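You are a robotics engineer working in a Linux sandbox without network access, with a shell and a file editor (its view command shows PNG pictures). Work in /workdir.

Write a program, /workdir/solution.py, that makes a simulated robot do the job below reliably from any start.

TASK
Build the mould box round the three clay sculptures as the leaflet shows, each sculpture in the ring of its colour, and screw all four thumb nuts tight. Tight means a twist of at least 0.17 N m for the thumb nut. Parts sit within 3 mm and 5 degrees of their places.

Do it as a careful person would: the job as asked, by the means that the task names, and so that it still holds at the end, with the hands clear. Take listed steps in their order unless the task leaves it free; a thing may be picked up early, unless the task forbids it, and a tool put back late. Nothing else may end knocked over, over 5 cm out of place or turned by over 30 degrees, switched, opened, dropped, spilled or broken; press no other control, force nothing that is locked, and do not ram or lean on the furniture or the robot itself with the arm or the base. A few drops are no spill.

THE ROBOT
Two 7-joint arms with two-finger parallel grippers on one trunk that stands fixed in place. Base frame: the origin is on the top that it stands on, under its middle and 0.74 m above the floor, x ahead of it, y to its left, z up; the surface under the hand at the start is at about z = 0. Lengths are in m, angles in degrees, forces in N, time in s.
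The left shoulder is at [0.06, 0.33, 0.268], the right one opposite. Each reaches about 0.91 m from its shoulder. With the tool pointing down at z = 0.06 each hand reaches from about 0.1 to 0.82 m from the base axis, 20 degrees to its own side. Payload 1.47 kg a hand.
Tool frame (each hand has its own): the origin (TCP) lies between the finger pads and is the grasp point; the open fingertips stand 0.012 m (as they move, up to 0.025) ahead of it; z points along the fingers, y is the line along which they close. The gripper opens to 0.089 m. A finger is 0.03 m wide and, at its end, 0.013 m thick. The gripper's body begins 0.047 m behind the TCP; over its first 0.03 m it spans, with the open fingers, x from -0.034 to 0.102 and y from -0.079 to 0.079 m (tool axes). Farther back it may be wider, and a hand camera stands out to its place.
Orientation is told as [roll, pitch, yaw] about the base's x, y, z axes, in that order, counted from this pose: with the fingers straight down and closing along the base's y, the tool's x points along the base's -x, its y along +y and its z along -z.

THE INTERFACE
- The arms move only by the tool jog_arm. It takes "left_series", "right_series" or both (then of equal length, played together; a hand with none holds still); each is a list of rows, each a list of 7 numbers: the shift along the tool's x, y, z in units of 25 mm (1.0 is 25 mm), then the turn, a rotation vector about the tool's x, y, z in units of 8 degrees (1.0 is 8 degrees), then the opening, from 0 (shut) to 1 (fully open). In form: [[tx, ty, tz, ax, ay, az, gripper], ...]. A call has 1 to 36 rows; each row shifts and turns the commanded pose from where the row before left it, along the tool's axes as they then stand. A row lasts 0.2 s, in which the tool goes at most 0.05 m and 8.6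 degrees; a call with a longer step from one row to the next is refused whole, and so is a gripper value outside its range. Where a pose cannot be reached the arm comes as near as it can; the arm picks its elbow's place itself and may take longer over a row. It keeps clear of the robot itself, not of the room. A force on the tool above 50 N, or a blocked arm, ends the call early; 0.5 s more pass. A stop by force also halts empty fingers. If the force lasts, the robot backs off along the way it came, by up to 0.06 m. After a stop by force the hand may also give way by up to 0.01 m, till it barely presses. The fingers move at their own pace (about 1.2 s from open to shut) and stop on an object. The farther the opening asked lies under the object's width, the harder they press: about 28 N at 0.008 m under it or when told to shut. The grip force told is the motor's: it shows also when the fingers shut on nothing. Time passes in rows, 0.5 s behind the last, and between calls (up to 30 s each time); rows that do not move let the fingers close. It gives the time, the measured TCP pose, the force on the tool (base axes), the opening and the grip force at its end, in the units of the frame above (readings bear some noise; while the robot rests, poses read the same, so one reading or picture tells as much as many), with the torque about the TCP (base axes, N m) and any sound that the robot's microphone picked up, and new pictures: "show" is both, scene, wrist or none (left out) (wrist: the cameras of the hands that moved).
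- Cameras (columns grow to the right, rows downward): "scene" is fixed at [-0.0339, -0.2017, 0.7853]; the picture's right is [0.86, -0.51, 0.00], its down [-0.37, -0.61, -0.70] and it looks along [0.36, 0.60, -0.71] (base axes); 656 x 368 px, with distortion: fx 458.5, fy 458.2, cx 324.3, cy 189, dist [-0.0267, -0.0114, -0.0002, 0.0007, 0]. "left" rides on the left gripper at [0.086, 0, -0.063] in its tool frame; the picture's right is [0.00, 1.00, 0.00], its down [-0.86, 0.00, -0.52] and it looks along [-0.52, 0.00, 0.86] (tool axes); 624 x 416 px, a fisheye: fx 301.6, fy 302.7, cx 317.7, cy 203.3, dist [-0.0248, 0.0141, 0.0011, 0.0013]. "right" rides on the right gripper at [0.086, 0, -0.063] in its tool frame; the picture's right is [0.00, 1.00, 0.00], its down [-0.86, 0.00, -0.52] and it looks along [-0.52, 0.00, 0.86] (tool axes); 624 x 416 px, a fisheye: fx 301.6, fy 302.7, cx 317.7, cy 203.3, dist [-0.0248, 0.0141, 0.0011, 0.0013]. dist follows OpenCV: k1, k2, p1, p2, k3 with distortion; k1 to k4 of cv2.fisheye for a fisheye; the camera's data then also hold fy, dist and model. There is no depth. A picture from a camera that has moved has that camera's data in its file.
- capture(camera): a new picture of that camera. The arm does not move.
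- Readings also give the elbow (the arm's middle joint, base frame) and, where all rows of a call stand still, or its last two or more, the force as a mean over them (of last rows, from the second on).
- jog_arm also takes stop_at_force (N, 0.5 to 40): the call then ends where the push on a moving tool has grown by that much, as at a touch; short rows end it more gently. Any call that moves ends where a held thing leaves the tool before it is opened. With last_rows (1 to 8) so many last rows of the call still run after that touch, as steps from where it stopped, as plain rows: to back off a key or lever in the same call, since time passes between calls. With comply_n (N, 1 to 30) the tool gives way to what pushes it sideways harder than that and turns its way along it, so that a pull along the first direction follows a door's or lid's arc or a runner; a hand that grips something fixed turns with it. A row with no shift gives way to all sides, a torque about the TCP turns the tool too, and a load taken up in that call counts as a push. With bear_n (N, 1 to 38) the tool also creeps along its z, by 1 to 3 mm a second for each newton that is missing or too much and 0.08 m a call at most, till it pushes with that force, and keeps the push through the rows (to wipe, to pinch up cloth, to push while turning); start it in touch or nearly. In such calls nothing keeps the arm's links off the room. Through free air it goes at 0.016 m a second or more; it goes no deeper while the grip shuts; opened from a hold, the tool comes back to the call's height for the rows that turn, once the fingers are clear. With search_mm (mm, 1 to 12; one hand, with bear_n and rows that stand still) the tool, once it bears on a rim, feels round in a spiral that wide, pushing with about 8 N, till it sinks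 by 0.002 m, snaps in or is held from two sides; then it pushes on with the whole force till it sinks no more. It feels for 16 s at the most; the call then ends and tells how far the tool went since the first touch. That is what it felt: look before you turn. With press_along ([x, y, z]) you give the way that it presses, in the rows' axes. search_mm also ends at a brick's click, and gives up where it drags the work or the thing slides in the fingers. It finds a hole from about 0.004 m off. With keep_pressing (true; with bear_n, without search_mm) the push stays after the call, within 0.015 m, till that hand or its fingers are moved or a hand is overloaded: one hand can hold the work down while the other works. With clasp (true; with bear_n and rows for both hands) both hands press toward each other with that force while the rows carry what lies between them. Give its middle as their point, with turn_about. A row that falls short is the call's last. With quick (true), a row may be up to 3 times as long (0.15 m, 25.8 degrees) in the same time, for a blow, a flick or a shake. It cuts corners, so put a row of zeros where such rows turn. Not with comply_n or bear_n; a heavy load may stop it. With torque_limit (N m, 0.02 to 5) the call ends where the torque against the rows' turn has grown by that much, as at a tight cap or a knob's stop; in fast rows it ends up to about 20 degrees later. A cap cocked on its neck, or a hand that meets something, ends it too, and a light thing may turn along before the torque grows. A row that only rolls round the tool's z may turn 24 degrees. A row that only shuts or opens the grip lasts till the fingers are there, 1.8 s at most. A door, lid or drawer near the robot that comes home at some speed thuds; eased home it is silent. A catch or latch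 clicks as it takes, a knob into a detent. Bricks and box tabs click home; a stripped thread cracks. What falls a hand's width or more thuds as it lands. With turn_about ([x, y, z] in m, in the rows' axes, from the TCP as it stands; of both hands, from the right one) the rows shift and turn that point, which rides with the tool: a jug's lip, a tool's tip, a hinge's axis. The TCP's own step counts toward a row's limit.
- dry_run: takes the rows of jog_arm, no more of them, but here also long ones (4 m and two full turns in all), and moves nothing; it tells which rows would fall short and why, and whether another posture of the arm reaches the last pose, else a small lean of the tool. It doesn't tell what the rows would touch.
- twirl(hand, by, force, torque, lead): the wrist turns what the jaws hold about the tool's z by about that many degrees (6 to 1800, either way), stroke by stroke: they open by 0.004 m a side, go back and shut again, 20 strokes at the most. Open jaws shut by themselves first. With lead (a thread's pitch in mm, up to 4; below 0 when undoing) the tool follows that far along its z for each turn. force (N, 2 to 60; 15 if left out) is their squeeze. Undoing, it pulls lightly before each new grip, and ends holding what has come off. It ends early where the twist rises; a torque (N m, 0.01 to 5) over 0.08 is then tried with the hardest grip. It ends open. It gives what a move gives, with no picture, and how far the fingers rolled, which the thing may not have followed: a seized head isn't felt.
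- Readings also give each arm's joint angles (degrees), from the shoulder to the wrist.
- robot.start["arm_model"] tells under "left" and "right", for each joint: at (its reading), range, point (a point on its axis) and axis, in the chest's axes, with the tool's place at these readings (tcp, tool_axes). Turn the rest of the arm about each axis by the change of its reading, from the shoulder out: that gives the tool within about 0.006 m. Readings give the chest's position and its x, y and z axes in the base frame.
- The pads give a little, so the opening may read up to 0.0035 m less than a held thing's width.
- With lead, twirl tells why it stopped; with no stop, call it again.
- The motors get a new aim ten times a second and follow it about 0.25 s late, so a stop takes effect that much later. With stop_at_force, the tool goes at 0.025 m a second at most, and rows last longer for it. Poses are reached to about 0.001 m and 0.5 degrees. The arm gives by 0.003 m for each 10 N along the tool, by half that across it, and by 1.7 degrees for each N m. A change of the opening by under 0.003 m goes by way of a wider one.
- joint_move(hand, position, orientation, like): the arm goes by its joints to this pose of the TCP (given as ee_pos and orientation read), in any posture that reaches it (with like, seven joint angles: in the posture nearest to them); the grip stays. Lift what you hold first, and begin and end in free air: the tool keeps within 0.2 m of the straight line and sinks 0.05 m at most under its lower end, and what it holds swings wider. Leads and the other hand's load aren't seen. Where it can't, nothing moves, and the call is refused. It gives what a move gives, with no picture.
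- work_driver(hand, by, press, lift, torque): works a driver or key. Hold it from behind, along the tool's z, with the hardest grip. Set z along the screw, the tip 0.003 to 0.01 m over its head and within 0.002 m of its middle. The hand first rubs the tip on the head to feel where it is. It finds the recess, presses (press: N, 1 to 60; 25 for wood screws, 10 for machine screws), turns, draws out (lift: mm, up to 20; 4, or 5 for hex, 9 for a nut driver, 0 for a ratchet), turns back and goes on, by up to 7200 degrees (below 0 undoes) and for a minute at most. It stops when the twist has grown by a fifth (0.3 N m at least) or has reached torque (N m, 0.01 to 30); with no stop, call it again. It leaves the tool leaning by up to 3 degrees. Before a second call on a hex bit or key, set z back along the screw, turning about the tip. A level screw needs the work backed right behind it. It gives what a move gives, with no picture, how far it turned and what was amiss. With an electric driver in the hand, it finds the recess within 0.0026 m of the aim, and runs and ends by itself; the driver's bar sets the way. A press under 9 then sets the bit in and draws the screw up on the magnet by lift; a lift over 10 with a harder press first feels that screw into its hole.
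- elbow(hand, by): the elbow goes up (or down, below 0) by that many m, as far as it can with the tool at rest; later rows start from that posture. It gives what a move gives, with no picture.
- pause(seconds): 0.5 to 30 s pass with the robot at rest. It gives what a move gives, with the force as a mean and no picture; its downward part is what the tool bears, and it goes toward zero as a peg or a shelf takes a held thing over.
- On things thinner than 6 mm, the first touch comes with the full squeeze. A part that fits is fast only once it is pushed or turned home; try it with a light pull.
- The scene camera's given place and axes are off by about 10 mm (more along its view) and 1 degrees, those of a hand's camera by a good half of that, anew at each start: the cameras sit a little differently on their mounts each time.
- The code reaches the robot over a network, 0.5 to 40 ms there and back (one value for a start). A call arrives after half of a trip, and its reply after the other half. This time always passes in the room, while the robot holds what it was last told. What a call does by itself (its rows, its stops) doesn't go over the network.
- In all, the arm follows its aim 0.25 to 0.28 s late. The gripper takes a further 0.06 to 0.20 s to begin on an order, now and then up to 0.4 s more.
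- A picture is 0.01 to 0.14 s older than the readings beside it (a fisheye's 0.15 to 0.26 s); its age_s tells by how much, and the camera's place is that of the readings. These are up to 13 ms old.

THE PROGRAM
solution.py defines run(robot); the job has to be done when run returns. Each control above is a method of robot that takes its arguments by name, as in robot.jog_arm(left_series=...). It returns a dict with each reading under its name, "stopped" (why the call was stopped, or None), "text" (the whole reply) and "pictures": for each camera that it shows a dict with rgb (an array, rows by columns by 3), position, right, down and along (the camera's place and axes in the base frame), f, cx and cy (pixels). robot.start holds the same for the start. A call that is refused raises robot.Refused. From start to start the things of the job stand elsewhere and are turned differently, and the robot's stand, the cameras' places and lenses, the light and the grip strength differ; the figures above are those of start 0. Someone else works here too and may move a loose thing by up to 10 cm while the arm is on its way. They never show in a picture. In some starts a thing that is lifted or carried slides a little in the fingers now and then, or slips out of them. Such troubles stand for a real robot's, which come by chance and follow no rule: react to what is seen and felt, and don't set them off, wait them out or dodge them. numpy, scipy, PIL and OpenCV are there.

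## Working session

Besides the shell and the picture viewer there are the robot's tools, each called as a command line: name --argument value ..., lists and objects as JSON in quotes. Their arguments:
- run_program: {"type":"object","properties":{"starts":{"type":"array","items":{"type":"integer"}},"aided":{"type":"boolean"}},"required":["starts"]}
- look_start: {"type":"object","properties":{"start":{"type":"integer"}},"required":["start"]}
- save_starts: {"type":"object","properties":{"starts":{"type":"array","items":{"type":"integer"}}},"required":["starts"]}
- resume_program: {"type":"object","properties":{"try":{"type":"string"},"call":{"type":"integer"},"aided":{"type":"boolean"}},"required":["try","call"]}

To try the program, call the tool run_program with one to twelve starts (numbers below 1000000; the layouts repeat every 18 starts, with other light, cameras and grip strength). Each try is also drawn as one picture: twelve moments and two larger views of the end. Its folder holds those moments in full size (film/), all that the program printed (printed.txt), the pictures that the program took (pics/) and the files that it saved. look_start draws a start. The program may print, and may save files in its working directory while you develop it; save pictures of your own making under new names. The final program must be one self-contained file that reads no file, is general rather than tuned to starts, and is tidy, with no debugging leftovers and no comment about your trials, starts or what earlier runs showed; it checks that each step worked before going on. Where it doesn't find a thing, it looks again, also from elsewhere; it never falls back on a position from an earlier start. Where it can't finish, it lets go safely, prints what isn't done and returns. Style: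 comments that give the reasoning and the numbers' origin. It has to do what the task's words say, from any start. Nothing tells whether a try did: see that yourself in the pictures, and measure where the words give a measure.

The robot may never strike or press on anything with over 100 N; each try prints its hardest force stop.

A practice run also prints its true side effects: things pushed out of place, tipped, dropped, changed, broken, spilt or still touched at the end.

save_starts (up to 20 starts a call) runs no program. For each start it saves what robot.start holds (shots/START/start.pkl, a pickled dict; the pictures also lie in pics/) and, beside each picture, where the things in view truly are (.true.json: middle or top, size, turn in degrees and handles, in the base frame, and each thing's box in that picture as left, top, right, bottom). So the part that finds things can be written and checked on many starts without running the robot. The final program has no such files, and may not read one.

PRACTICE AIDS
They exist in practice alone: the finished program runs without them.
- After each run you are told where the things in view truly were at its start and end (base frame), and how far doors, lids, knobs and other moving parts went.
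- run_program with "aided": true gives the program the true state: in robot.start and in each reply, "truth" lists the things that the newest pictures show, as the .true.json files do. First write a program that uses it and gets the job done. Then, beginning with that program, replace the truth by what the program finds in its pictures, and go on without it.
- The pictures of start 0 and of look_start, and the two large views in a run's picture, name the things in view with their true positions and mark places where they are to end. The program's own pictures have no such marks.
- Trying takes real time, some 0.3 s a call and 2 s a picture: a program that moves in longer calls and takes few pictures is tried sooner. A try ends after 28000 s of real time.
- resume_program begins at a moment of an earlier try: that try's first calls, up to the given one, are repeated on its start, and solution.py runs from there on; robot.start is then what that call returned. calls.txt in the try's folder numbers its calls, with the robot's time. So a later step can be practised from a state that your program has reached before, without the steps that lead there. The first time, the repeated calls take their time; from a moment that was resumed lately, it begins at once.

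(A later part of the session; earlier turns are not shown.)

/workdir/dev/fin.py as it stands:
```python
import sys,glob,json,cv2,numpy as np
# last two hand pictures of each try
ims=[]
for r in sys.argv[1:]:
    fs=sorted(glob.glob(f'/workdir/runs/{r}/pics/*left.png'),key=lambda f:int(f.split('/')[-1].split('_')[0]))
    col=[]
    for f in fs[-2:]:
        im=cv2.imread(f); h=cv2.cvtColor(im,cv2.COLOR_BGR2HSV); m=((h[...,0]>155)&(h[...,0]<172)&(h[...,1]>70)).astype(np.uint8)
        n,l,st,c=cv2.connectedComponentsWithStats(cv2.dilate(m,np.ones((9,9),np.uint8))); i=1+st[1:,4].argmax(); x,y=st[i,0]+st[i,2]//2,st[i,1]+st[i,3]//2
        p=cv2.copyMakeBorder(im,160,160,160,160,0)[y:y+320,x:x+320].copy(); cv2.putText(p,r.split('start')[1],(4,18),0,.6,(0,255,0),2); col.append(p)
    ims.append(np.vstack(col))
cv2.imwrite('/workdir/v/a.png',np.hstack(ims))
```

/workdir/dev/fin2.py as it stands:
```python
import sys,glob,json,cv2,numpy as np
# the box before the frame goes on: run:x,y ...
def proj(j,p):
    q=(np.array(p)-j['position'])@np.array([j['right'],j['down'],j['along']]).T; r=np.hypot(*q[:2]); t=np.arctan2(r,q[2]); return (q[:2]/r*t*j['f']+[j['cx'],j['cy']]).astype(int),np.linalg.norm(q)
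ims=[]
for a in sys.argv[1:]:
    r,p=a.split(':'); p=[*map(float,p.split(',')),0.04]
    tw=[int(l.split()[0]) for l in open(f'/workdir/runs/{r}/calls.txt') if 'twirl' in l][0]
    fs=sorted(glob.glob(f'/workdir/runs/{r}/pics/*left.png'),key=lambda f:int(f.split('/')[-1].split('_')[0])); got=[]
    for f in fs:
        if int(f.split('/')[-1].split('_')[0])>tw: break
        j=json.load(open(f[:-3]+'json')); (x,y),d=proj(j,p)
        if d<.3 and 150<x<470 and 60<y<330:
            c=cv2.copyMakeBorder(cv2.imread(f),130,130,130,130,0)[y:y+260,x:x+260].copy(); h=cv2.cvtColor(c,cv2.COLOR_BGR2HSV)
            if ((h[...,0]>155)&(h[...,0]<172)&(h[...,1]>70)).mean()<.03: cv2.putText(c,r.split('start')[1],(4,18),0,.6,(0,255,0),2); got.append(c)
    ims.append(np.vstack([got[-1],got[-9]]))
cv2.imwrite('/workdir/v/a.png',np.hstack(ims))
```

run_program --starts '[118,120,121,122,123,135,149,152,145,142,143,147]'

```text
start 118: the program ran to its end; ended at 1534 s after 866 calls; force stops 0; side effects: none; picture: runs/053_start118/film.png
truly, at the start (base frame, m): mould box base middle [0.311, 0.421, 0.057], turned -84.0 degrees; clay cottage middle [0.212, 0.282, 0.028], turned -105.0 degrees; clay pumpkin middle [0.166, 0.191, 0.017], turned -99.0 degrees; clay acorn middle [0.115, 0.127, 0.019], turned -93.0 degrees; corner post middle [0.413, 0.268, 0.048], turned -90.0 degrees; corner post middle [0.413, 0.216, 0.048], turned -90.0 degrees; corner post middle [0.413, 0.164, 0.048], turned -90.0 degrees; corner post middle [0.413, 0.112, 0.048], turned -90.0 degrees; short wall middle [0.109, 0.715, 0.045], turned -110.0 degrees; short wall middle [0.148, 0.701, 0.045], turned -110.0 degrees; long wall middle [0.188, 0.687, 0.045], turned -110.0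 degrees; long wall middle [0.227, 0.672, 0.045], turned -110.0 degrees; clamp frame middle [0.405, 0.654, 0.018], turned -76.0 degrees; pouring funnel middle [0.283, 0.225, 0.039], turned -90.0 degrees; depth pin middle [0.283, 0.145, 0.031], turned -90.0 degrees; thumb nut middle [0.35, 0.274, 0.015], turned -90.0 degrees
truly, at the end (base frame, m): mould box base middle [0.309, 0.42, 0.057], turned -84.0 degrees; clay cottage middle [0.307, 0.458, 0.042], turned 157.0 degrees; clay pumpkin middle [0.29, 0.402, 0.031], turned -51.0 degrees; corner post middle [0.352, 0.503, 0.054], turned -173.0 degrees; corner post middle [0.249, 0.492, 0.054], turned -84.0 degrees; corner post middle [0.266, 0.336, 0.054], turned 5.0 degrees; corner post middle [0.368, 0.348, 0.054], turned 96.0 degrees; short wall middle [0.3, 0.497, 0.054], turned -174.0 degrees; short wall middle [0.317, 0.342, 0.054], turned -173.0 degrees; long wall middle [0.36, 0.426, 0.054], turned -84.0 degrees; long wall middle [0.258, 0.413, 0.054], turned -84.0 degrees; clamp frame middle [0.309, 0.42, 0.098], turned -84.0 degrees; pouring funnel middle [0.288, 0.365, 0.109], turned -54.0 degrees; depth pin middle [0.33, 0.475, 0.101], turned -24.0 degrees; thumb nut middle [0.249, 0.492, 0.109], turned 0.0 degrees; thumb nut middle [0.265, 0.337, 0.109], turned -100.0 degrees
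short wall: the short wall is not seen to sit as it should
The mould box is built.

start 120: the program ran to its end; ended at 1411 s after 824 calls; force stops 0; side effects: none; picture: runs/053_start120/film.png
truly, at the start (base frame, m): mould box base middle [0.326, 0.427, 0.057], turned -97.0 degrees; clay cottage middle [0.187, 0.294, 0.028], turned -79.0 degrees; clay acorn middle [0.203, 0.096, 0.019], turned -104.0 degrees; corner post middle [0.428, 0.269, 0.048], turned -90.0 degrees; corner post middle [0.427, 0.217, 0.048], turned -90.0 degrees; corner post middle [0.427, 0.165, 0.048], turned -90.0 degrees; corner post middle [0.427, 0.113, 0.048], turned -90.0 degrees; short wall middle [0.113, 0.639, 0.045], turned -66.0 degrees; short wall middle [0.151, 0.656, 0.045], turned -66.0 degrees; long wall middle [0.189, 0.673, 0.045], turned -66.0 degrees; long wall middle [0.228, 0.69, 0.045], turned -66.0 degrees; clamp frame middle [0.387, 0.735, 0.018], turned -82.0 degrees; pouring funnel middle [0.297, 0.227, 0.039], turned -90.0 degrees; depth pin middle [0.297, 0.147, 0.031], turned -90.0 degrees; thumb nut middle [0.365, 0.276, 0.015], turned -90.0 degrees; thumb nut middle [0.364, 0.22, 0.015], turned -90.0 degrees
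truly, at the end (base frame, m): mould box base middle [0.323, 0.426, 0.057], turned -97.0 degrees; clay cottage middle [0.329, 0.464, 0.042], turned -176.0 degrees; clay pumpkin middle [0.301, 0.413, 0.031], turned -54.0 degrees; corner post middle [0.281, 0.51, 0.054], turned -96.0 degrees; corner post middle [0.383, 0.497, 0.054], turned 173.0 degrees; corner post middle [0.262, 0.355, 0.054], turned -8.0 degrees; corner post middle [0.365, 0.343, 0.054], turned 83.0 degrees; short wall middle [0.313, 0.349, 0.054], turned 173.0 degrees; short wall middle [0.333, 0.504, 0.054], turned 173.0 degrees; long wall middle [0.271, 0.433, 0.054], turned -97.0 degrees; long wall middle [0.374, 0.42, 0.054], turned -97.0 degrees; clamp frame middle [0.323, 0.426, 0.098], turned -97.0 degrees; pouring funnel middle [0.292, 0.377, 0.109], turned -66.0 degrees; depth pin middle [0.356, 0.474, 0.101], turned -36.0 degrees; thumb nut middle [0.281, 0.51, 0.109], turned 18.0 degrees; thumb nut middle [0.262, 0.355, 0.109], turned -98.0 degrees
The mould box is built.

start 121: the program ran to its end; ended at 2024 s after 1153 calls; force stops 0; side effects: none; picture: runs/053_start121/film.png
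truly, at the start (base frame, m): mould box base middle [0.329, 0.046, 0.057], turned -94.0 degrees; clay cottage middle [0.12, -0.134, 0.028], turned -90.0 degrees; clay pumpkin middle [0.199, -0.084, 0.017], turned -116.0 degrees; clay acorn middle [0.206, -0.156, 0.019], turned -84.0 degrees; corner post middle [0.451, -0.131, 0.048], turned -97.0 degrees; corner post middle [0.444, -0.183, 0.048], turned -97.0 degrees; corner post middle [0.437, -0.234, 0.048], turned -97.0 degrees; corner post middle [0.431, -0.286, 0.048], turned -97.0 degrees; short wall middle [0.177, 0.3, 0.045], turned -89.0 degrees; short wall middle [0.219, 0.3, 0.045], turned -89.0 degrees; long wall middle [0.261, 0.301, 0.045], turned -89.0 degrees; long wall middle [0.303, 0.301, 0.045], turned -89.0 degrees; clamp frame middle [0.434, 0.298, 0.018], turned -92.0 degrees; pouring funnel middle [0.316, -0.157, 0.039], turned -97.0 degrees; depth pin middle [0.306, -0.237, 0.031], turned -97.0 degrees; thumb nut middle [0.389, -0.117, 0.015], turned -97.0 degrees
truly, at the end (base frame, m): mould box base middle [0.326, 0.048, 0.057], turned -96.0 degrees; clay cottage middle [0.332, 0.086, 0.042], turned 165.0 degrees; clay pumpkin middle [0.304, 0.034, 0.031], turned -77.0 degrees; clay acorn middle [0.343, 0.004, 0.033], turned -26.0 degrees; corner post middle [0.266, -0.024, 0.054], turned -6.0 degrees; corner post middle [0.282, 0.13, 0.054], turned -96.0 degrees; corner post middle [0.385, 0.12, 0.054], turned 174.0 degrees; corner post middle [0.37, -0.036, 0.054], turned 84.0 degrees; short wall middle [0.334, 0.125, 0.054], turned -6.0 degrees; short wall middle [0.318, -0.03, 0.054], turned -6.0 degrees; long wall middle [0.275, 0.053, 0.054], turned -96.0 degrees; clamp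 frame middle [0.325, 0.049, 0.098], turned -96.0 degrees; pouring funnel middle [0.293, -0.001, 0.109], turned -80.0 degrees; depth pin middle [0.356, 0.098, 0.101], turned -7.0 degrees; thumb nut middle [0.282, 0.131, 0.109], turned -157.0 degrees; thumb nut middle [0.386, 0.12, 0.109], turned -132.0 degrees
short wall: the short wall does not go into its place
short wall: the short wall does not go into its place
thumb nut: the thumb nut is not seen to sit as it should
The mould box is built.

start 122: the program ran to its end; ended at 1408 s after 766 calls; force stops 0; side effects: none; picture: runs/053_start122/film.png
truly, at the start (base frame, m): mould box base middle [0.342, 0.442, 0.057], turned -98.0 degrees; clay cottage middle [0.199, 0.304, 0.028], turned -74.0 degrees; clay pumpkin middle [0.155, 0.16, 0.017], turned -105.0 degrees; clay acorn middle [0.157, 0.083, 0.019], turned -61.0 degrees; corner post middle [0.424, 0.272, 0.048], turned -89.0 degrees; corner post middle [0.425, 0.22, 0.048], turned -89.0 degrees; corner post middle [0.425, 0.168, 0.048], turned -89.0 degrees; corner post middle [0.426, 0.116, 0.048], turned -89.0 degrees; short wall middle [0.178, 0.724, 0.045], turned -95.0 degrees; short wall middle [0.22, 0.721, 0.045], turned -95.0 degrees; long wall middle [0.262, 0.717, 0.045], turned -95.0 degrees; long wall middle [0.304, 0.714, 0.045], turned -95.0 degrees; clamp frame middle [0.465, 0.673, 0.018], turned -94.0 degrees; pouring funnel middle [0.295, 0.228, 0.039], turned -89.0 degrees; depth pin middle [0.296, 0.148, 0.031], turned -89.0 degrees; thumb nut middle [0.361, 0.278, 0.015], turned -89.0 degrees
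truly, at the end (base frame, m): mould box base middle [0.338, 0.442, 0.057], turned -99.0 degrees; clay cottage middle [0.346, 0.479, 0.042], turned -127.0 degrees; clay pumpkin middle [0.316, 0.429, 0.031], turned -83.0 degrees; corner post middle [0.299, 0.527, 0.054], turned -98.0 degrees; corner post middle [0.402, 0.511, 0.054], turned 172.0 degrees; corner post middle [0.378, 0.357, 0.054], turned 81.0 degrees; corner post middle [0.274, 0.373, 0.054], turned -8.0 degrees; short wall middle [0.326, 0.365, 0.054], turned 171.0 degrees; short wall middle [0.351, 0.519, 0.054], turned 171.0 degrees; long wall middle [0.287, 0.45, 0.054], turned -99.0 degrees; long wall middle [0.39, 0.434, 0.054], turned -99.0 degrees; clamp frame middle [0.338, 0.442, 0.098], turned -99.0 degrees; pouring funnel middle [0.305, 0.394, 0.109], turned -68.0 degrees; depth pin middle [0.373, 0.489, 0.101], turned -39.0 degrees; thumb nut middle [0.299, 0.527, 0.109], turned -91.0 degrees; thumb nut middle [0.275, 0.373, 0.109], turned -104.0 degrees
cottage: the fingers touched something above the cottage
The mould box is built.

start 123: the program ran to its end; ended at 1379 s after 779 calls; force stops 0; side effects: none; picture: runs/053_start123/film.png
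truly, at the start (base frame, m): mould box base middle [0.306, 0.436, 0.057], turned -76.0 degrees; clay cottage middle [0.205, 0.253, 0.028], turned -59.0 degrees; clay pumpkin middle [0.135, 0.173, 0.017], turned -81.0 degrees; clay acorn middle [0.143, 0.097, 0.019], turned -87.0 degrees; corner post middle [0.427, 0.277, 0.048], turned -85.0 degrees; corner post middle [0.432, 0.225, 0.048], turned -85.0 degrees; corner post middle [0.436, 0.173, 0.048], turned -85.0 degrees; corner post middle [0.44, 0.121, 0.048], turned -85.0 degrees; short wall middle [0.19, 0.687, 0.045], turned -98.0 degrees; short wall middle [0.232, 0.682, 0.045], turned -98.0 degrees; long wall middle [0.274, 0.676, 0.045], turned -98.0 degrees; long wall middle [0.315, 0.671, 0.045], turned -98.0 degrees; clamp frame middle [0.492, 0.667, 0.018], turned -91.0 degrees; pouring funnel middle [0.301, 0.223, 0.039], turned -85.0 degrees; depth pin middle [0.308, 0.143, 0.031], turned -85.0 degrees; thumb nut middle [0.364, 0.277, 0.015], turned -85.0 degrees
truly, at the end (base frame, m): mould box base middle [0.304, 0.435, 0.057], turned -77.0 degrees; clay cottage middle [0.297, 0.473, 0.042], turned -155.0 degrees; clay pumpkin middle [0.287, 0.415, 0.031], turned -9.0 degrees; clay acorn middle [0.335, 0.399, 0.033], turned 5.0 degrees; corner post middle [0.236, 0.5, 0.054], turned -76.0 degrees; corner post middle [0.337, 0.523, 0.054], turned -165.0 degrees; corner post middle [0.371, 0.371, 0.054], turned 103.0 degrees; corner post middle [0.271, 0.348, 0.054], turned 13.0 degrees; short wall middle [0.321, 0.359, 0.054], turned -167.0 degrees; short wall middle [0.286, 0.511, 0.054], turned -167.0 degrees; long wall middle [0.254, 0.423, 0.054], turned -77.0 degrees; long wall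 middle [0.355, 0.447, 0.054], turned -77.0 degrees; clamp frame middle [0.304, 0.435, 0.098], turned -77.0 degrees; pouring funnel middle [0.291, 0.378, 0.109], turned -48.0 degrees; depth pin middle [0.317, 0.491, 0.101], turned -2.0 degrees; thumb nut middle [0.236, 0.499, 0.109], turned -83.0 degrees
The mould box is built.

start 135: the program ran to its end; ended at 1624 s after 886 calls; force stops 0; side effects: none; picture: runs/053_start135/film.png
truly, at the start (base frame, m): mould box base middle [0.268, 0.444, 0.057], turned -91.0 degrees; clay cottage middle [0.184, 0.284, 0.028], turned -97.0 degrees; clay pumpkin middle [0.152, 0.169, 0.017], turned -94.0 degrees; clay acorn middle [0.071, 0.192, 0.019], turned -68.0 degrees; corner post middle [0.453, 0.298, 0.048], turned -87.0 degrees; corner post middle [0.455, 0.246, 0.048], turned -87.0 degrees; corner post middle [0.458, 0.195, 0.048], turned -87.0 degrees; corner post middle [0.461, 0.143, 0.048], turned -87.0 degrees; short wall middle [0.124, 0.659, 0.045], turned -72.0 degrees; short wall middle [0.164, 0.672, 0.045], turned -72.0 degrees; long wall middle [0.204, 0.685, 0.045], turned -72.0 degrees; long wall middle [0.244, 0.699, 0.045], turned -72.0 degrees; clamp frame middle [0.374, 0.742, 0.018], turned -96.0 degrees; pouring funnel middle [0.325, 0.248, 0.039], turned -87.0 degrees; depth pin middle [0.329, 0.169, 0.031], turned -87.0 degrees; thumb nut middle [0.389, 0.301, 0.015], turned -87.0 degrees
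truly, at the end (base frame, m): mould box base middle [0.266, 0.444, 0.057], turned -91.0 degrees; clay cottage middle [0.27, 0.482, 0.042], turned 141.0 degrees; clay pumpkin middle [0.246, 0.429, 0.031], turned -67.0 degrees; clay acorn middle [0.288, 0.402, 0.033], turned 108.0 degrees; corner post middle [0.216, 0.524, 0.054], turned -91.0 degrees; corner post middle [0.32, 0.521, 0.054], turned 179.0 degrees; corner post middle [0.213, 0.368, 0.054], turned -1.0 degrees; corner post middle [0.316, 0.366, 0.054], turned 91.0 degrees; short wall middle [0.268, 0.522, 0.054], turned 178.0 degrees; short wall middle [0.265, 0.366, 0.054], turned 179.0 degrees; long wall middle [0.318, 0.443, 0.054], turned -91.0 degrees; long wall middle [0.215, 0.446, 0.054], turned -91.0 degrees; clamp frame middle [0.267, 0.444, 0.098], turned -91.0 degrees; pouring funnel middle [0.24, 0.393, 0.109], turned -59.0 degrees; depth pin middle [0.294, 0.496, 0.101], turned -31.0 degrees; thumb nut middle [0.32, 0.521, 0.109], turned -112.0 degrees
acorn: the grip on the acorn is 0 mm wide
The mould box is built.

start 149: the program ran to its end; ended at 1675 s after 979 calls; force stops 0; side effects: none; picture: runs/053_start149/film.png
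truly, at the start (base frame, m): mould box base middle [0.252, 0.437, 0.057], turned -105.0 degrees; clay cottage middle [0.137, 0.259, 0.028], turned -84.0 degrees; clay pumpkin middle [0.152, 0.192, 0.017], turned -91.0 degrees; corner post middle [0.407, 0.277, 0.048], turned -86.0 degrees; corner post middle [0.411, 0.225, 0.048], turned -86.0 degrees; corner post middle [0.414, 0.173, 0.048], turned -86.0 degrees; corner post middle [0.418, 0.122, 0.048], turned -86.0 degrees; short wall middle [0.125, 0.672, 0.045], turned -73.0 degrees; short wall middle [0.165, 0.684, 0.045], turned -73.0 degrees; long wall middle [0.205, 0.696, 0.045], turned -73.0 degrees; long wall middle [0.246, 0.709, 0.045], turned -73.0 degrees; clamp frame middle [0.434, 0.708, 0.018], turned -57.0 degrees; pouring funnel middle [0.281, 0.225, 0.039], turned -86.0 degrees; depth pin middle [0.286, 0.145, 0.031], turned -86.0 degrees; thumb nut middle [0.344, 0.279, 0.015], turned -86.0 degrees; thumb nut middle [0.348, 0.223, 0.015], turned -86.0 degrees
truly, at the end (base frame, m): mould box base middle [0.271, 0.443, 0.057], turned -105.0 degrees; clay cottage middle [0.282, 0.479, 0.042], turned 32.0 degrees; clay pumpkin middle [0.247, 0.432, 0.031], turned -138.0 degrees; clay acorn middle [0.281, 0.397, 0.033], turned 68.0 degrees; corner post middle [0.24, 0.531, 0.054], turned -105.0 degrees; corner post middle [0.34, 0.505, 0.054], turned 167.0 degrees; corner post middle [0.2, 0.38, 0.054], turned -14.0 degrees; corner post middle [0.301, 0.355, 0.054], turned 78.0 degrees; short wall middle [0.29, 0.518, 0.054], turned 166.0 degrees; short wall middle [0.25, 0.367, 0.054], turned 165.0 degrees; long wall middle [0.32, 0.43, 0.054], turned -105.0 degrees; long wall middle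 [0.22, 0.455, 0.054], turned -105.0 degrees; clamp frame middle [0.27, 0.444, 0.098], turned -105.0 degrees; pouring funnel middle [0.232, 0.4, 0.109], turned -46.0 degrees; depth pin middle [0.308, 0.488, 0.101], turned -15.0 degrees; thumb nut middle [0.301, 0.355, 0.109], turned -116.0 degrees
The mould box is built.

start 152: the program ran to its end; ended at 746 s after 468 calls; force stops 0; side effects: none; picture: runs/053_start152/film.png
truly, at the start (base frame, m): mould box base middle [0.307, 0.423, 0.057], turned -98.0 degrees; clay cottage middle [0.169, 0.348, 0.028], turned -93.0 degrees; clay pumpkin middle [0.217, 0.186, 0.017], turned -54.0 degrees; clay acorn middle [0.139, 0.214, 0.019], turned -84.0 degrees; corner post middle [0.413, 0.268, 0.048], turned -90.0 degrees; corner post middle [0.413, 0.216, 0.048], turned -90.0 degrees; corner post middle [0.413, 0.164, 0.048], turned -90.0 degrees; corner post middle [0.413, 0.112, 0.048], turned -90.0 degrees; short wall middle [0.121, 0.702, 0.045], turned -103.0 degrees; short wall middle [0.162, 0.693, 0.045], turned -103.0 degrees; long wall middle [0.203, 0.684, 0.045], turned -103.0 degrees; long wall middle [0.244, 0.675, 0.045], turned -103.0 degrees; clamp frame middle [0.424, 0.685, 0.018], turned -110.0 degrees; pouring funnel middle [0.283, 0.225, 0.039], turned -90.0 degrees; depth pin middle [0.283, 0.145, 0.031], turned -90.0 degrees; thumb nut middle [0.35, 0.274, 0.015], turned -90.0 degrees
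truly, at the end (base frame, m): mould box base middle [0.307, 0.423, 0.057], turned -98.0 degrees; clay cottage middle [0.169, 0.348, 0.028], turned -93.0 degrees; clay pumpkin middle [0.285, 0.409, 0.031], turned 40.0 degrees; clay acorn middle [0.322, 0.378, 0.033], turned -130.0 degrees; corner post middle [0.413, 0.268, 0.048], turned -90.0 degrees; corner post middle [0.413, 0.216, 0.048], turned -90.0 degrees; corner post middle [0.413, 0.164, 0.048], turned -90.0 degrees; corner post middle [0.413, 0.112, 0.048], turned -90.0 degrees; short wall middle [0.121, 0.702, 0.045], turned -103.0 degrees; short wall middle [0.162, 0.693, 0.045], turned -103.0 degrees; long wall middle [0.203, 0.684, 0.045], turned -103.0 degrees; long wall middle [0.244, 0.675, 0.045], turned -103.0 degrees; clamp frame middle [0.424, 0.685, 0.018], turned -110.0 degrees; pouring funnel middle [0.283, 0.225, 0.039], turned -90.0 degrees; depth pin middle [0.283, 0.145, 0.031], turned -90.0 degrees; thumb nut middle [0.35, 0.274, 0.015], turned -90.0 degrees
cottage: the fingers touched something above the cottage
cottage: out of reach
cottage: no way was found to grip the cottage
cottage: out of reach
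cottage: out of reach
cottage: no way was found to grip the cottage
cottage: out of reach
cottage: out of reach
cottage: no way was found to grip the cottage
cottage: out of reach
cottage: the fingers touched something above the cottage
cottage: no way was found to grip the cottage
cottage: the fingers touched something above the cottage
cottage: out of reach
cottage: no way was found to grip the cottage
cottage: out of reach
Stopped, as the cottage could not be fitted. Not done: cottage, corner post, short wall, long wall, clamp frame, thumb nut, funnel, depth pin.

start 145: the program ran to its end; ended at 1484 s after 891 calls; force stops 0; side effects: none; picture: runs/053_start145/film.png
truly, at the start (base frame, m): mould box base middle [0.347, 0.433, 0.057], turned -100.0 degrees; clay cottage middle [0.193, 0.29, 0.028], turned -89.0 degrees; clay pumpkin middle [0.108, 0.209, 0.017], turned -60.0 degrees; clay acorn middle [0.198, 0.166, 0.019], turned -79.0 degrees; corner post middle [0.409, 0.275, 0.048], turned -90.0 degrees; corner post middle [0.409, 0.223, 0.048], turned -90.0 degrees; corner post middle [0.409, 0.171, 0.048], turned -90.0 degrees; corner post middle [0.409, 0.119, 0.048], turned -90.0 degrees; short wall middle [0.171, 0.707, 0.045], turned -100.0 degrees; short wall middle [0.212, 0.699, 0.045], turned -100.0 degrees; long wall middle [0.253, 0.692, 0.045], turned -100.0 degrees; long wall middle [0.295, 0.685, 0.045], turned -100.0 degrees; clamp frame middle [0.456, 0.67, 0.018], turned -78.0 degrees; pouring funnel middle [0.279, 0.232, 0.039], turned -90.0 degrees; depth pin middle [0.279, 0.152, 0.031], turned -90.0 degrees; thumb nut middle [0.346, 0.281, 0.015], turned -90.0 degrees
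truly, at the end (base frame, m): mould box base middle [0.346, 0.433, 0.057], turned -101.0 degrees; clay cottage middle [0.355, 0.469, 0.042], turned 169.0 degrees; clay pumpkin middle [0.323, 0.421, 0.031], turned 10.0 degrees; corner post middle [0.31, 0.519, 0.054], turned -101.0 degrees; corner post middle [0.412, 0.5, 0.054], turned 169.0 degrees; corner post middle [0.382, 0.346, 0.054], turned 81.0 degrees; corner post middle [0.28, 0.366, 0.054], turned -11.0 degrees; short wall middle [0.331, 0.356, 0.054], turned 168.0 degrees; short wall middle [0.361, 0.509, 0.054], turned 169.0 degrees; long wall middle [0.295, 0.443, 0.054], turned -101.0 degrees; long wall middle [0.397, 0.424, 0.054], turned -101.0 degrees; clamp frame middle [0.346, 0.433, 0.098], turned -101.0 degrees; pouring funnel middle [0.31, 0.387, 0.109], turned -70.0 degrees; depth pin middle [0.381, 0.48, 0.101], turned -41.0 degrees; thumb nut middle [0.309, 0.519, 0.109], turned -48.0 degrees; thumb nut middle [0.28, 0.366, 0.109], turned -103.0 degrees
pumpkin: out of reach
The mould box is built.

start 142: the program ran to its end; ended at 1580 s after 833 calls; force stops 0; side effects: none; picture: runs/053_start142/film.png
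truly, at the start (base frame, m): mould box base middle [0.327, 0.435, 0.057], turned -85.0 degrees; clay cottage middle [0.162, 0.263, 0.028], turned -86.0 degrees; clay pumpkin middle [0.235, 0.21, 0.017], turned -56.0 degrees; clay acorn middle [0.215, 0.088, 0.019], turned -87.0 degrees; corner post middle [0.443, 0.285, 0.048], turned -88.0 degrees; corner post middle [0.445, 0.233, 0.048], turned -88.0 degrees; corner post middle [0.447, 0.181, 0.048], turned -88.0 degrees; corner post middle [0.449, 0.129, 0.048], turned -88.0 degrees; short wall middle [0.118, 0.722, 0.045], turned -123.0 degrees; short wall middle [0.153, 0.7, 0.045], turned -123.0 degrees; long wall middle [0.189, 0.677, 0.045], turned -123.0 degrees; long wall middle [0.224, 0.654, 0.045], turned -123.0 degrees; clamp frame middle [0.413, 0.697, 0.018], turned -119.0 degrees; pouring funnel middle [0.315, 0.237, 0.039], turned -88.0 degrees; depth pin middle [0.318, 0.157, 0.031], turned -88.0 degrees; thumb nut middle [0.38, 0.289, 0.015], turned -88.0 degrees
truly, at the end (base frame, m): mould box base middle [0.315, 0.437, 0.057], turned -91.0 degrees; clay cottage middle [0.317, 0.474, 0.042], turned -162.0 degrees; clay pumpkin middle [0.295, 0.421, 0.031], turned -57.0 degrees; corner post middle [0.264, 0.516, 0.054], turned -91.0 degrees; corner post middle [0.368, 0.514, 0.054], turned 180.0 degrees; corner post middle [0.366, 0.358, 0.054], turned 91.0 degrees; corner post middle [0.262, 0.36, 0.054], turned 1.0 degrees; short wall middle [0.315, 0.515, 0.054], turned 179.0 degrees; short wall middle [0.313, 0.359, 0.054], turned 179.0 degrees; long wall middle [0.366, 0.436, 0.054], turned -91.0 degrees; long wall middle [0.262, 0.438, 0.054], turned -91.0 degrees; clamp frame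 middle [0.315, 0.437, 0.098], turned -91.0 degrees; pouring funnel middle [0.288, 0.385, 0.109], turned -61.0 degrees; depth pin middle [0.341, 0.487, 0.101], turned -31.0 degrees; thumb nut middle [0.264, 0.515, 0.109], turned -168.0 degrees; thumb nut middle [0.366, 0.358, 0.109], turned -125.0 degrees
cottage: out of reach
The mould box is built.

start 143: the program ran to its end; ended at 1488 s after 872 calls; force stops 0; side effects: none; picture: runs/053_start143/film.png
truly, at the start (base frame, m): mould box base middle [0.269, 0.431, 0.057], turned -80.0 degrees; clay cottage middle [0.209, 0.251, 0.028], turned -76.0 degrees; clay pumpkin middle [0.088, 0.221, 0.017], turned -99.0 degrees; clay acorn middle [0.088, 0.164, 0.019], turned -64.0 degrees; corner post middle [0.416, 0.267, 0.048], turned -92.0 degrees; corner post middle [0.415, 0.215, 0.048], turned -92.0 degrees; corner post middle [0.413, 0.163, 0.048], turned -92.0 degrees; corner post middle [0.412, 0.111, 0.048], turned -92.0 degrees; short wall middle [0.177, 0.713, 0.045], turned -117.0 degrees; short wall middle [0.214, 0.693, 0.045], turned -117.0 degrees; long wall middle [0.252, 0.674, 0.045], turned -117.0 degrees; long wall middle [0.289, 0.655, 0.045], turned -117.0 degrees; clamp frame middle [0.504, 0.669, 0.018], turned -72.0 degrees; pouring funnel middle [0.285, 0.228, 0.039], turned -92.0 degrees; depth pin middle [0.283, 0.148, 0.031], turned -92.0 degrees; thumb nut middle [0.354, 0.275, 0.015], turned -92.0 degrees
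truly, at the end (base frame, m): mould box base middle [0.268, 0.431, 0.057], turned -80.0 degrees; clay cottage middle [0.264, 0.469, 0.042], turned -126.0 degrees; clay pumpkin middle [0.251, 0.412, 0.031], turned 23.0 degrees; corner post middle [0.306, 0.517, 0.054], turned -168.0 degrees; corner post middle [0.231, 0.345, 0.054], turned 8.0 degrees; corner post middle [0.334, 0.363, 0.054], turned 99.0 degrees; short wall middle [0.254, 0.508, 0.054], turned -170.0 degrees; short wall middle [0.282, 0.354, 0.054], turned -170.0 degrees; long wall middle [0.32, 0.44, 0.054], turned -80.0 degrees; long wall middle [0.218, 0.421, 0.054], turned -80.0 degrees; clamp frame middle [0.269, 0.432, 0.098], turned -80.0 degrees; pouring funnel middle [0.253, 0.377, 0.109], turned -63.0 degrees; depth pin middle [0.285, 0.487, 0.101], turned -5.0 degrees; thumb nut middle [0.203, 0.498, 0.109], turned -55.0 degrees; thumb nut middle [0.333, 0.363, 0.109], turned -98.0 degrees; thumb nut middle [0.306, 0.517, 0.109], turned -56.0 degrees
The mould box is built.

start 147: the program ran to its end; ended at 1544 s after 869 calls; force stops 0; side effects: none; picture: runs/053_start147/film.png
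truly, at the start (base frame, m): mould box base middle [0.292, 0.422, 0.057], turned -87.0 degrees; clay cottage middle [0.151, 0.262, 0.028], turned -56.0 degrees; clay pumpkin middle [0.167, 0.185, 0.017], turned -62.0 degrees; clay acorn middle [0.215, 0.117, 0.019], turned -77.0 degrees; corner post middle [0.413, 0.268, 0.048], turned -90.0 degrees; corner post middle [0.413, 0.216, 0.048], turned -90.0 degrees; corner post middle [0.413, 0.164, 0.048], turned -90.0 degrees; corner post middle [0.413, 0.112, 0.048], turned -90.0 degrees; short wall middle [0.175, 0.644, 0.045], turned -69.0 degrees; short wall middle [0.215, 0.659, 0.045], turned -69.0 degrees; long wall middle [0.254, 0.674, 0.045], turned -69.0 degrees; long wall middle [0.293, 0.689, 0.045], turned -69.0 degrees; clamp frame middle [0.456, 0.671, 0.018], turned -84.0 degrees; pouring funnel middle [0.283, 0.225, 0.039], turned -90.0 degrees; depth pin middle [0.283, 0.145, 0.031], turned -90.0 degrees; thumb nut middle [0.35, 0.274, 0.015], turned -90.0 degrees
truly, at the end (base frame, m): mould box base middle [0.291, 0.421, 0.057], turned -88.0 degrees; clay cottage middle [0.292, 0.46, 0.042], turned -102.0 degrees; clay pumpkin middle [0.271, 0.405, 0.031], turned -33.0 degrees; clay acorn middle [0.314, 0.38, 0.033], turned -69.0 degrees; corner post middle [0.236, 0.498, 0.054], turned -90.0 degrees; corner post middle [0.341, 0.501, 0.054], turned -177.0 degrees; corner post middle [0.241, 0.342, 0.054], turned 2.0 degrees; corner post middle [0.344, 0.345, 0.054], turned 92.0 degrees; short wall middle [0.293, 0.344, 0.054], turned -178.0 degrees; short wall middle [0.289, 0.499, 0.054], turned -178.0 degrees; long wall middle [0.343, 0.423, 0.054], turned -89.0 degrees; long wall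 middle [0.239, 0.421, 0.054], turned -88.0 degrees; clamp frame middle [0.291, 0.421, 0.098], turned -88.0 degrees; pouring funnel middle [0.266, 0.368, 0.109], turned -60.0 degrees; depth pin middle [0.316, 0.474, 0.101], turned -28.0 degrees; thumb nut middle [0.241, 0.342, 0.109], turned -43.0 degrees
thumb nut: stopped in row 10 (left hand): the held thing left the tool; the commanded pose is now the measured one
thumb nut: stopped in row 12 (left hand): the held thing left the tool; the commanded pose is now the measured one
The mould box is built.
```

```bash
cd /workdir/dev; cmp ../solution.py sol_053.py && echo same; python3 fin.py 053_start118 053_start120 053_start121 053_start122 053_start123 053_start135; cp ../v/a.png ../v/f1.png; python3 fin.py 053_start149 053_start145 053_start142 053_start143 053_start147; cp ../v/a.png ../v/f2.png; python3 fin2.py 053_start118:0.309,0.42 053_start120:0.323,0.426 053_start121:0.326,0.048 053_start122:0.338,0.442 053_start145:0.346,0.433 053_start142:0.318,0.436 053_start143:0.268,0.431; for r in ../runs/053_*; do echo $r $(grep -c twirl $r/calls.txt); done; sed -n '/#\|./p' ../runs/053_start152/calls.txt | awk 'NR>95{printf "%s ", $1":"substr($4,1,3)}' | cut -c1-3500
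```

```text
same
../runs/053_start118 13
../runs/053_start120 12
../runs/053_start121 13
../runs/053_start122 12
../runs/053_start123 12
../runs/053_start135 13
../runs/053_start142 16
../runs/053_start143 12
../runs/053_start145 12
../runs/053_start147 14
../runs/053_start149 27
../runs/053_start152 0
96:jog 97:jog 98:jog 99:jog 100:jog 101:jog 102:dry 103:jog 104:cap 105:dry 106:jog 107:cap 108:dry 109:jog 110:cap 111:jog 112:jog 113:jog 114:jog 115:jog 116:dry 117:jog 118:jog 119:cap 120:dry 121:jog 122:cap 123:jog 124:jog 125:jog 126:jog 127:jog 128:jog 129:jog 130:jog 131:dry 132:jog 133:cap 134:dry 135:jog 136:cap 137:dry 138:dry 139:dry 140:dry 141:dry 142:dry 143:dry 144:jog 145:elb 146:cap 147:elb 148:jog 149:jog 150:jog 151:dry 152:jog 153:elb 154:jog 155:cap 156:dry 157:jog 158:cap 159:dry 160:jog 161:cap 162:dry 163:dry 164:dry 165:dry 166:dry 167:jog 168:elb 169:jog 170:elb 171:cap 172:elb 173:jog 174:jog 175:jog 176:dry 177:jog 178:elb 179:jog 180:cap 181:dry 182:jog 183:cap 184:dry 185:jog 186:cap 187:dry 188:dry 189:dry 190:dry 191:dry 192:jog 193:cap 194:dry 195:jog 196:cap 197:dry 198:jog 199:cap 200:dry 201:dry 202:dry 203:dry 204:dry 205:jog 206:elb 207:jog 208:elb 209:cap 210:elb 211:jog 212:jog 213:jog 214:dry 215:jog 216:elb 217:jog 218:cap 219:dry 220:jog 221:cap 222:dry 223:jog 224:cap 225:dry 226:dry 227:dry 228:dry 229:dry 230:jog 231:elb 232:jog 233:elb 234:cap 235:elb 236:jog 237:jog 238:jog 239:dry 240:jog 241:elb 242:jog 243:cap 244:dry 245:jog 246:cap 247:dry 248:jog 249:cap 250:dry 251:dry 252:dry 253:dry 254:dry 255:jog 256:cap 257:dry 258:jog 259:cap 260:dry 261:jog 262:cap 263:dry 264:dry 265:dry 266:dry 267:dry 268:jog 269:elb 270:jog 271:elb 272:cap 273:elb 274:jog 275:jog 276:jog 277:dry 278:jog 279:elb 280:jog 281:cap 282:dry 283:jog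 284:cap 285:dry 286:jog 287:cap 288:dry 289:dry 290:dry 291:dry 292:dry 293:jog 294:elb 295:jog 296:elb 297:cap 298:elb 299:jog 300:jog 301:jog 302:dry 303:jog 304:elb 305:jog 306:cap 307:dry 308:jog 309:cap 310:dry 311:jog 312:cap 313:dry 314:dry 315:dry 316:dry 317:dry 318:jog 319:cap 320:dry 321:jog 322:cap 323:dry 324:jog 325:cap 326:dry 327:dry 328:dry 329:dry 330:dry 331:jog 332:elb 333:jog 334:elb 335:cap 336:elb 337:jog 338:jog 339:jog 340:dry 341:jog 342:elb 343:jog 344:cap 345:dry 346:jog 347:cap 348:dry 349:jog 350:cap 351:dry 352:dry 353:dry 354:dry 355:dry 356:jog 357:elb 358:jog 359:elb 360:cap 361:elb 362:jog 363:jog 364:jog 365:jog 366:dry 367:jog 368:elb 369:jog 370:cap 371:dry 372:jog 373:cap 374:dry 375:jog 376:cap 377:dry 378:dry 379:dry 380:dry 381:dry 382:jog 383:cap 384:dry 385:jog 386:cap 387:dry 388:jog 389:cap 390:dry 391:dry 392:dry 393:dry 394:dry 395:jog 396:elb 397:jog 398:elb 399:cap 400:elb 401:jog 402:jog 403:jog 404:jog 405:dry 406:jog 407:elb 408:jog 409:cap 410:dry 411:jog 412:cap 413:dry 414:jog 415:cap 416:dry 417:dry 418:dry 419:dry 420:dry 421:jog 422:elb 423:jog 424:elb 425:cap 426:elb 427:jog 428:jog 429:jog 430:dry 431:jog 432:elb 433:jog 434:cap 435:dry 436:jog 437:cap 438:dry 439:jog 440:cap 441:dry 442:dry 443:dry 444:dry 445:dry 446:jog 447:cap 448:dry 449:jog 450:cap 451:dry 452:jog 453:cap 454:dry 455:dry 456:dry 457:dry 458:dry 459:jog 460:elb 461:jog 462:elb 463:cap 464:elb 465:jog 466:jog 467:jog 468:jog 
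```

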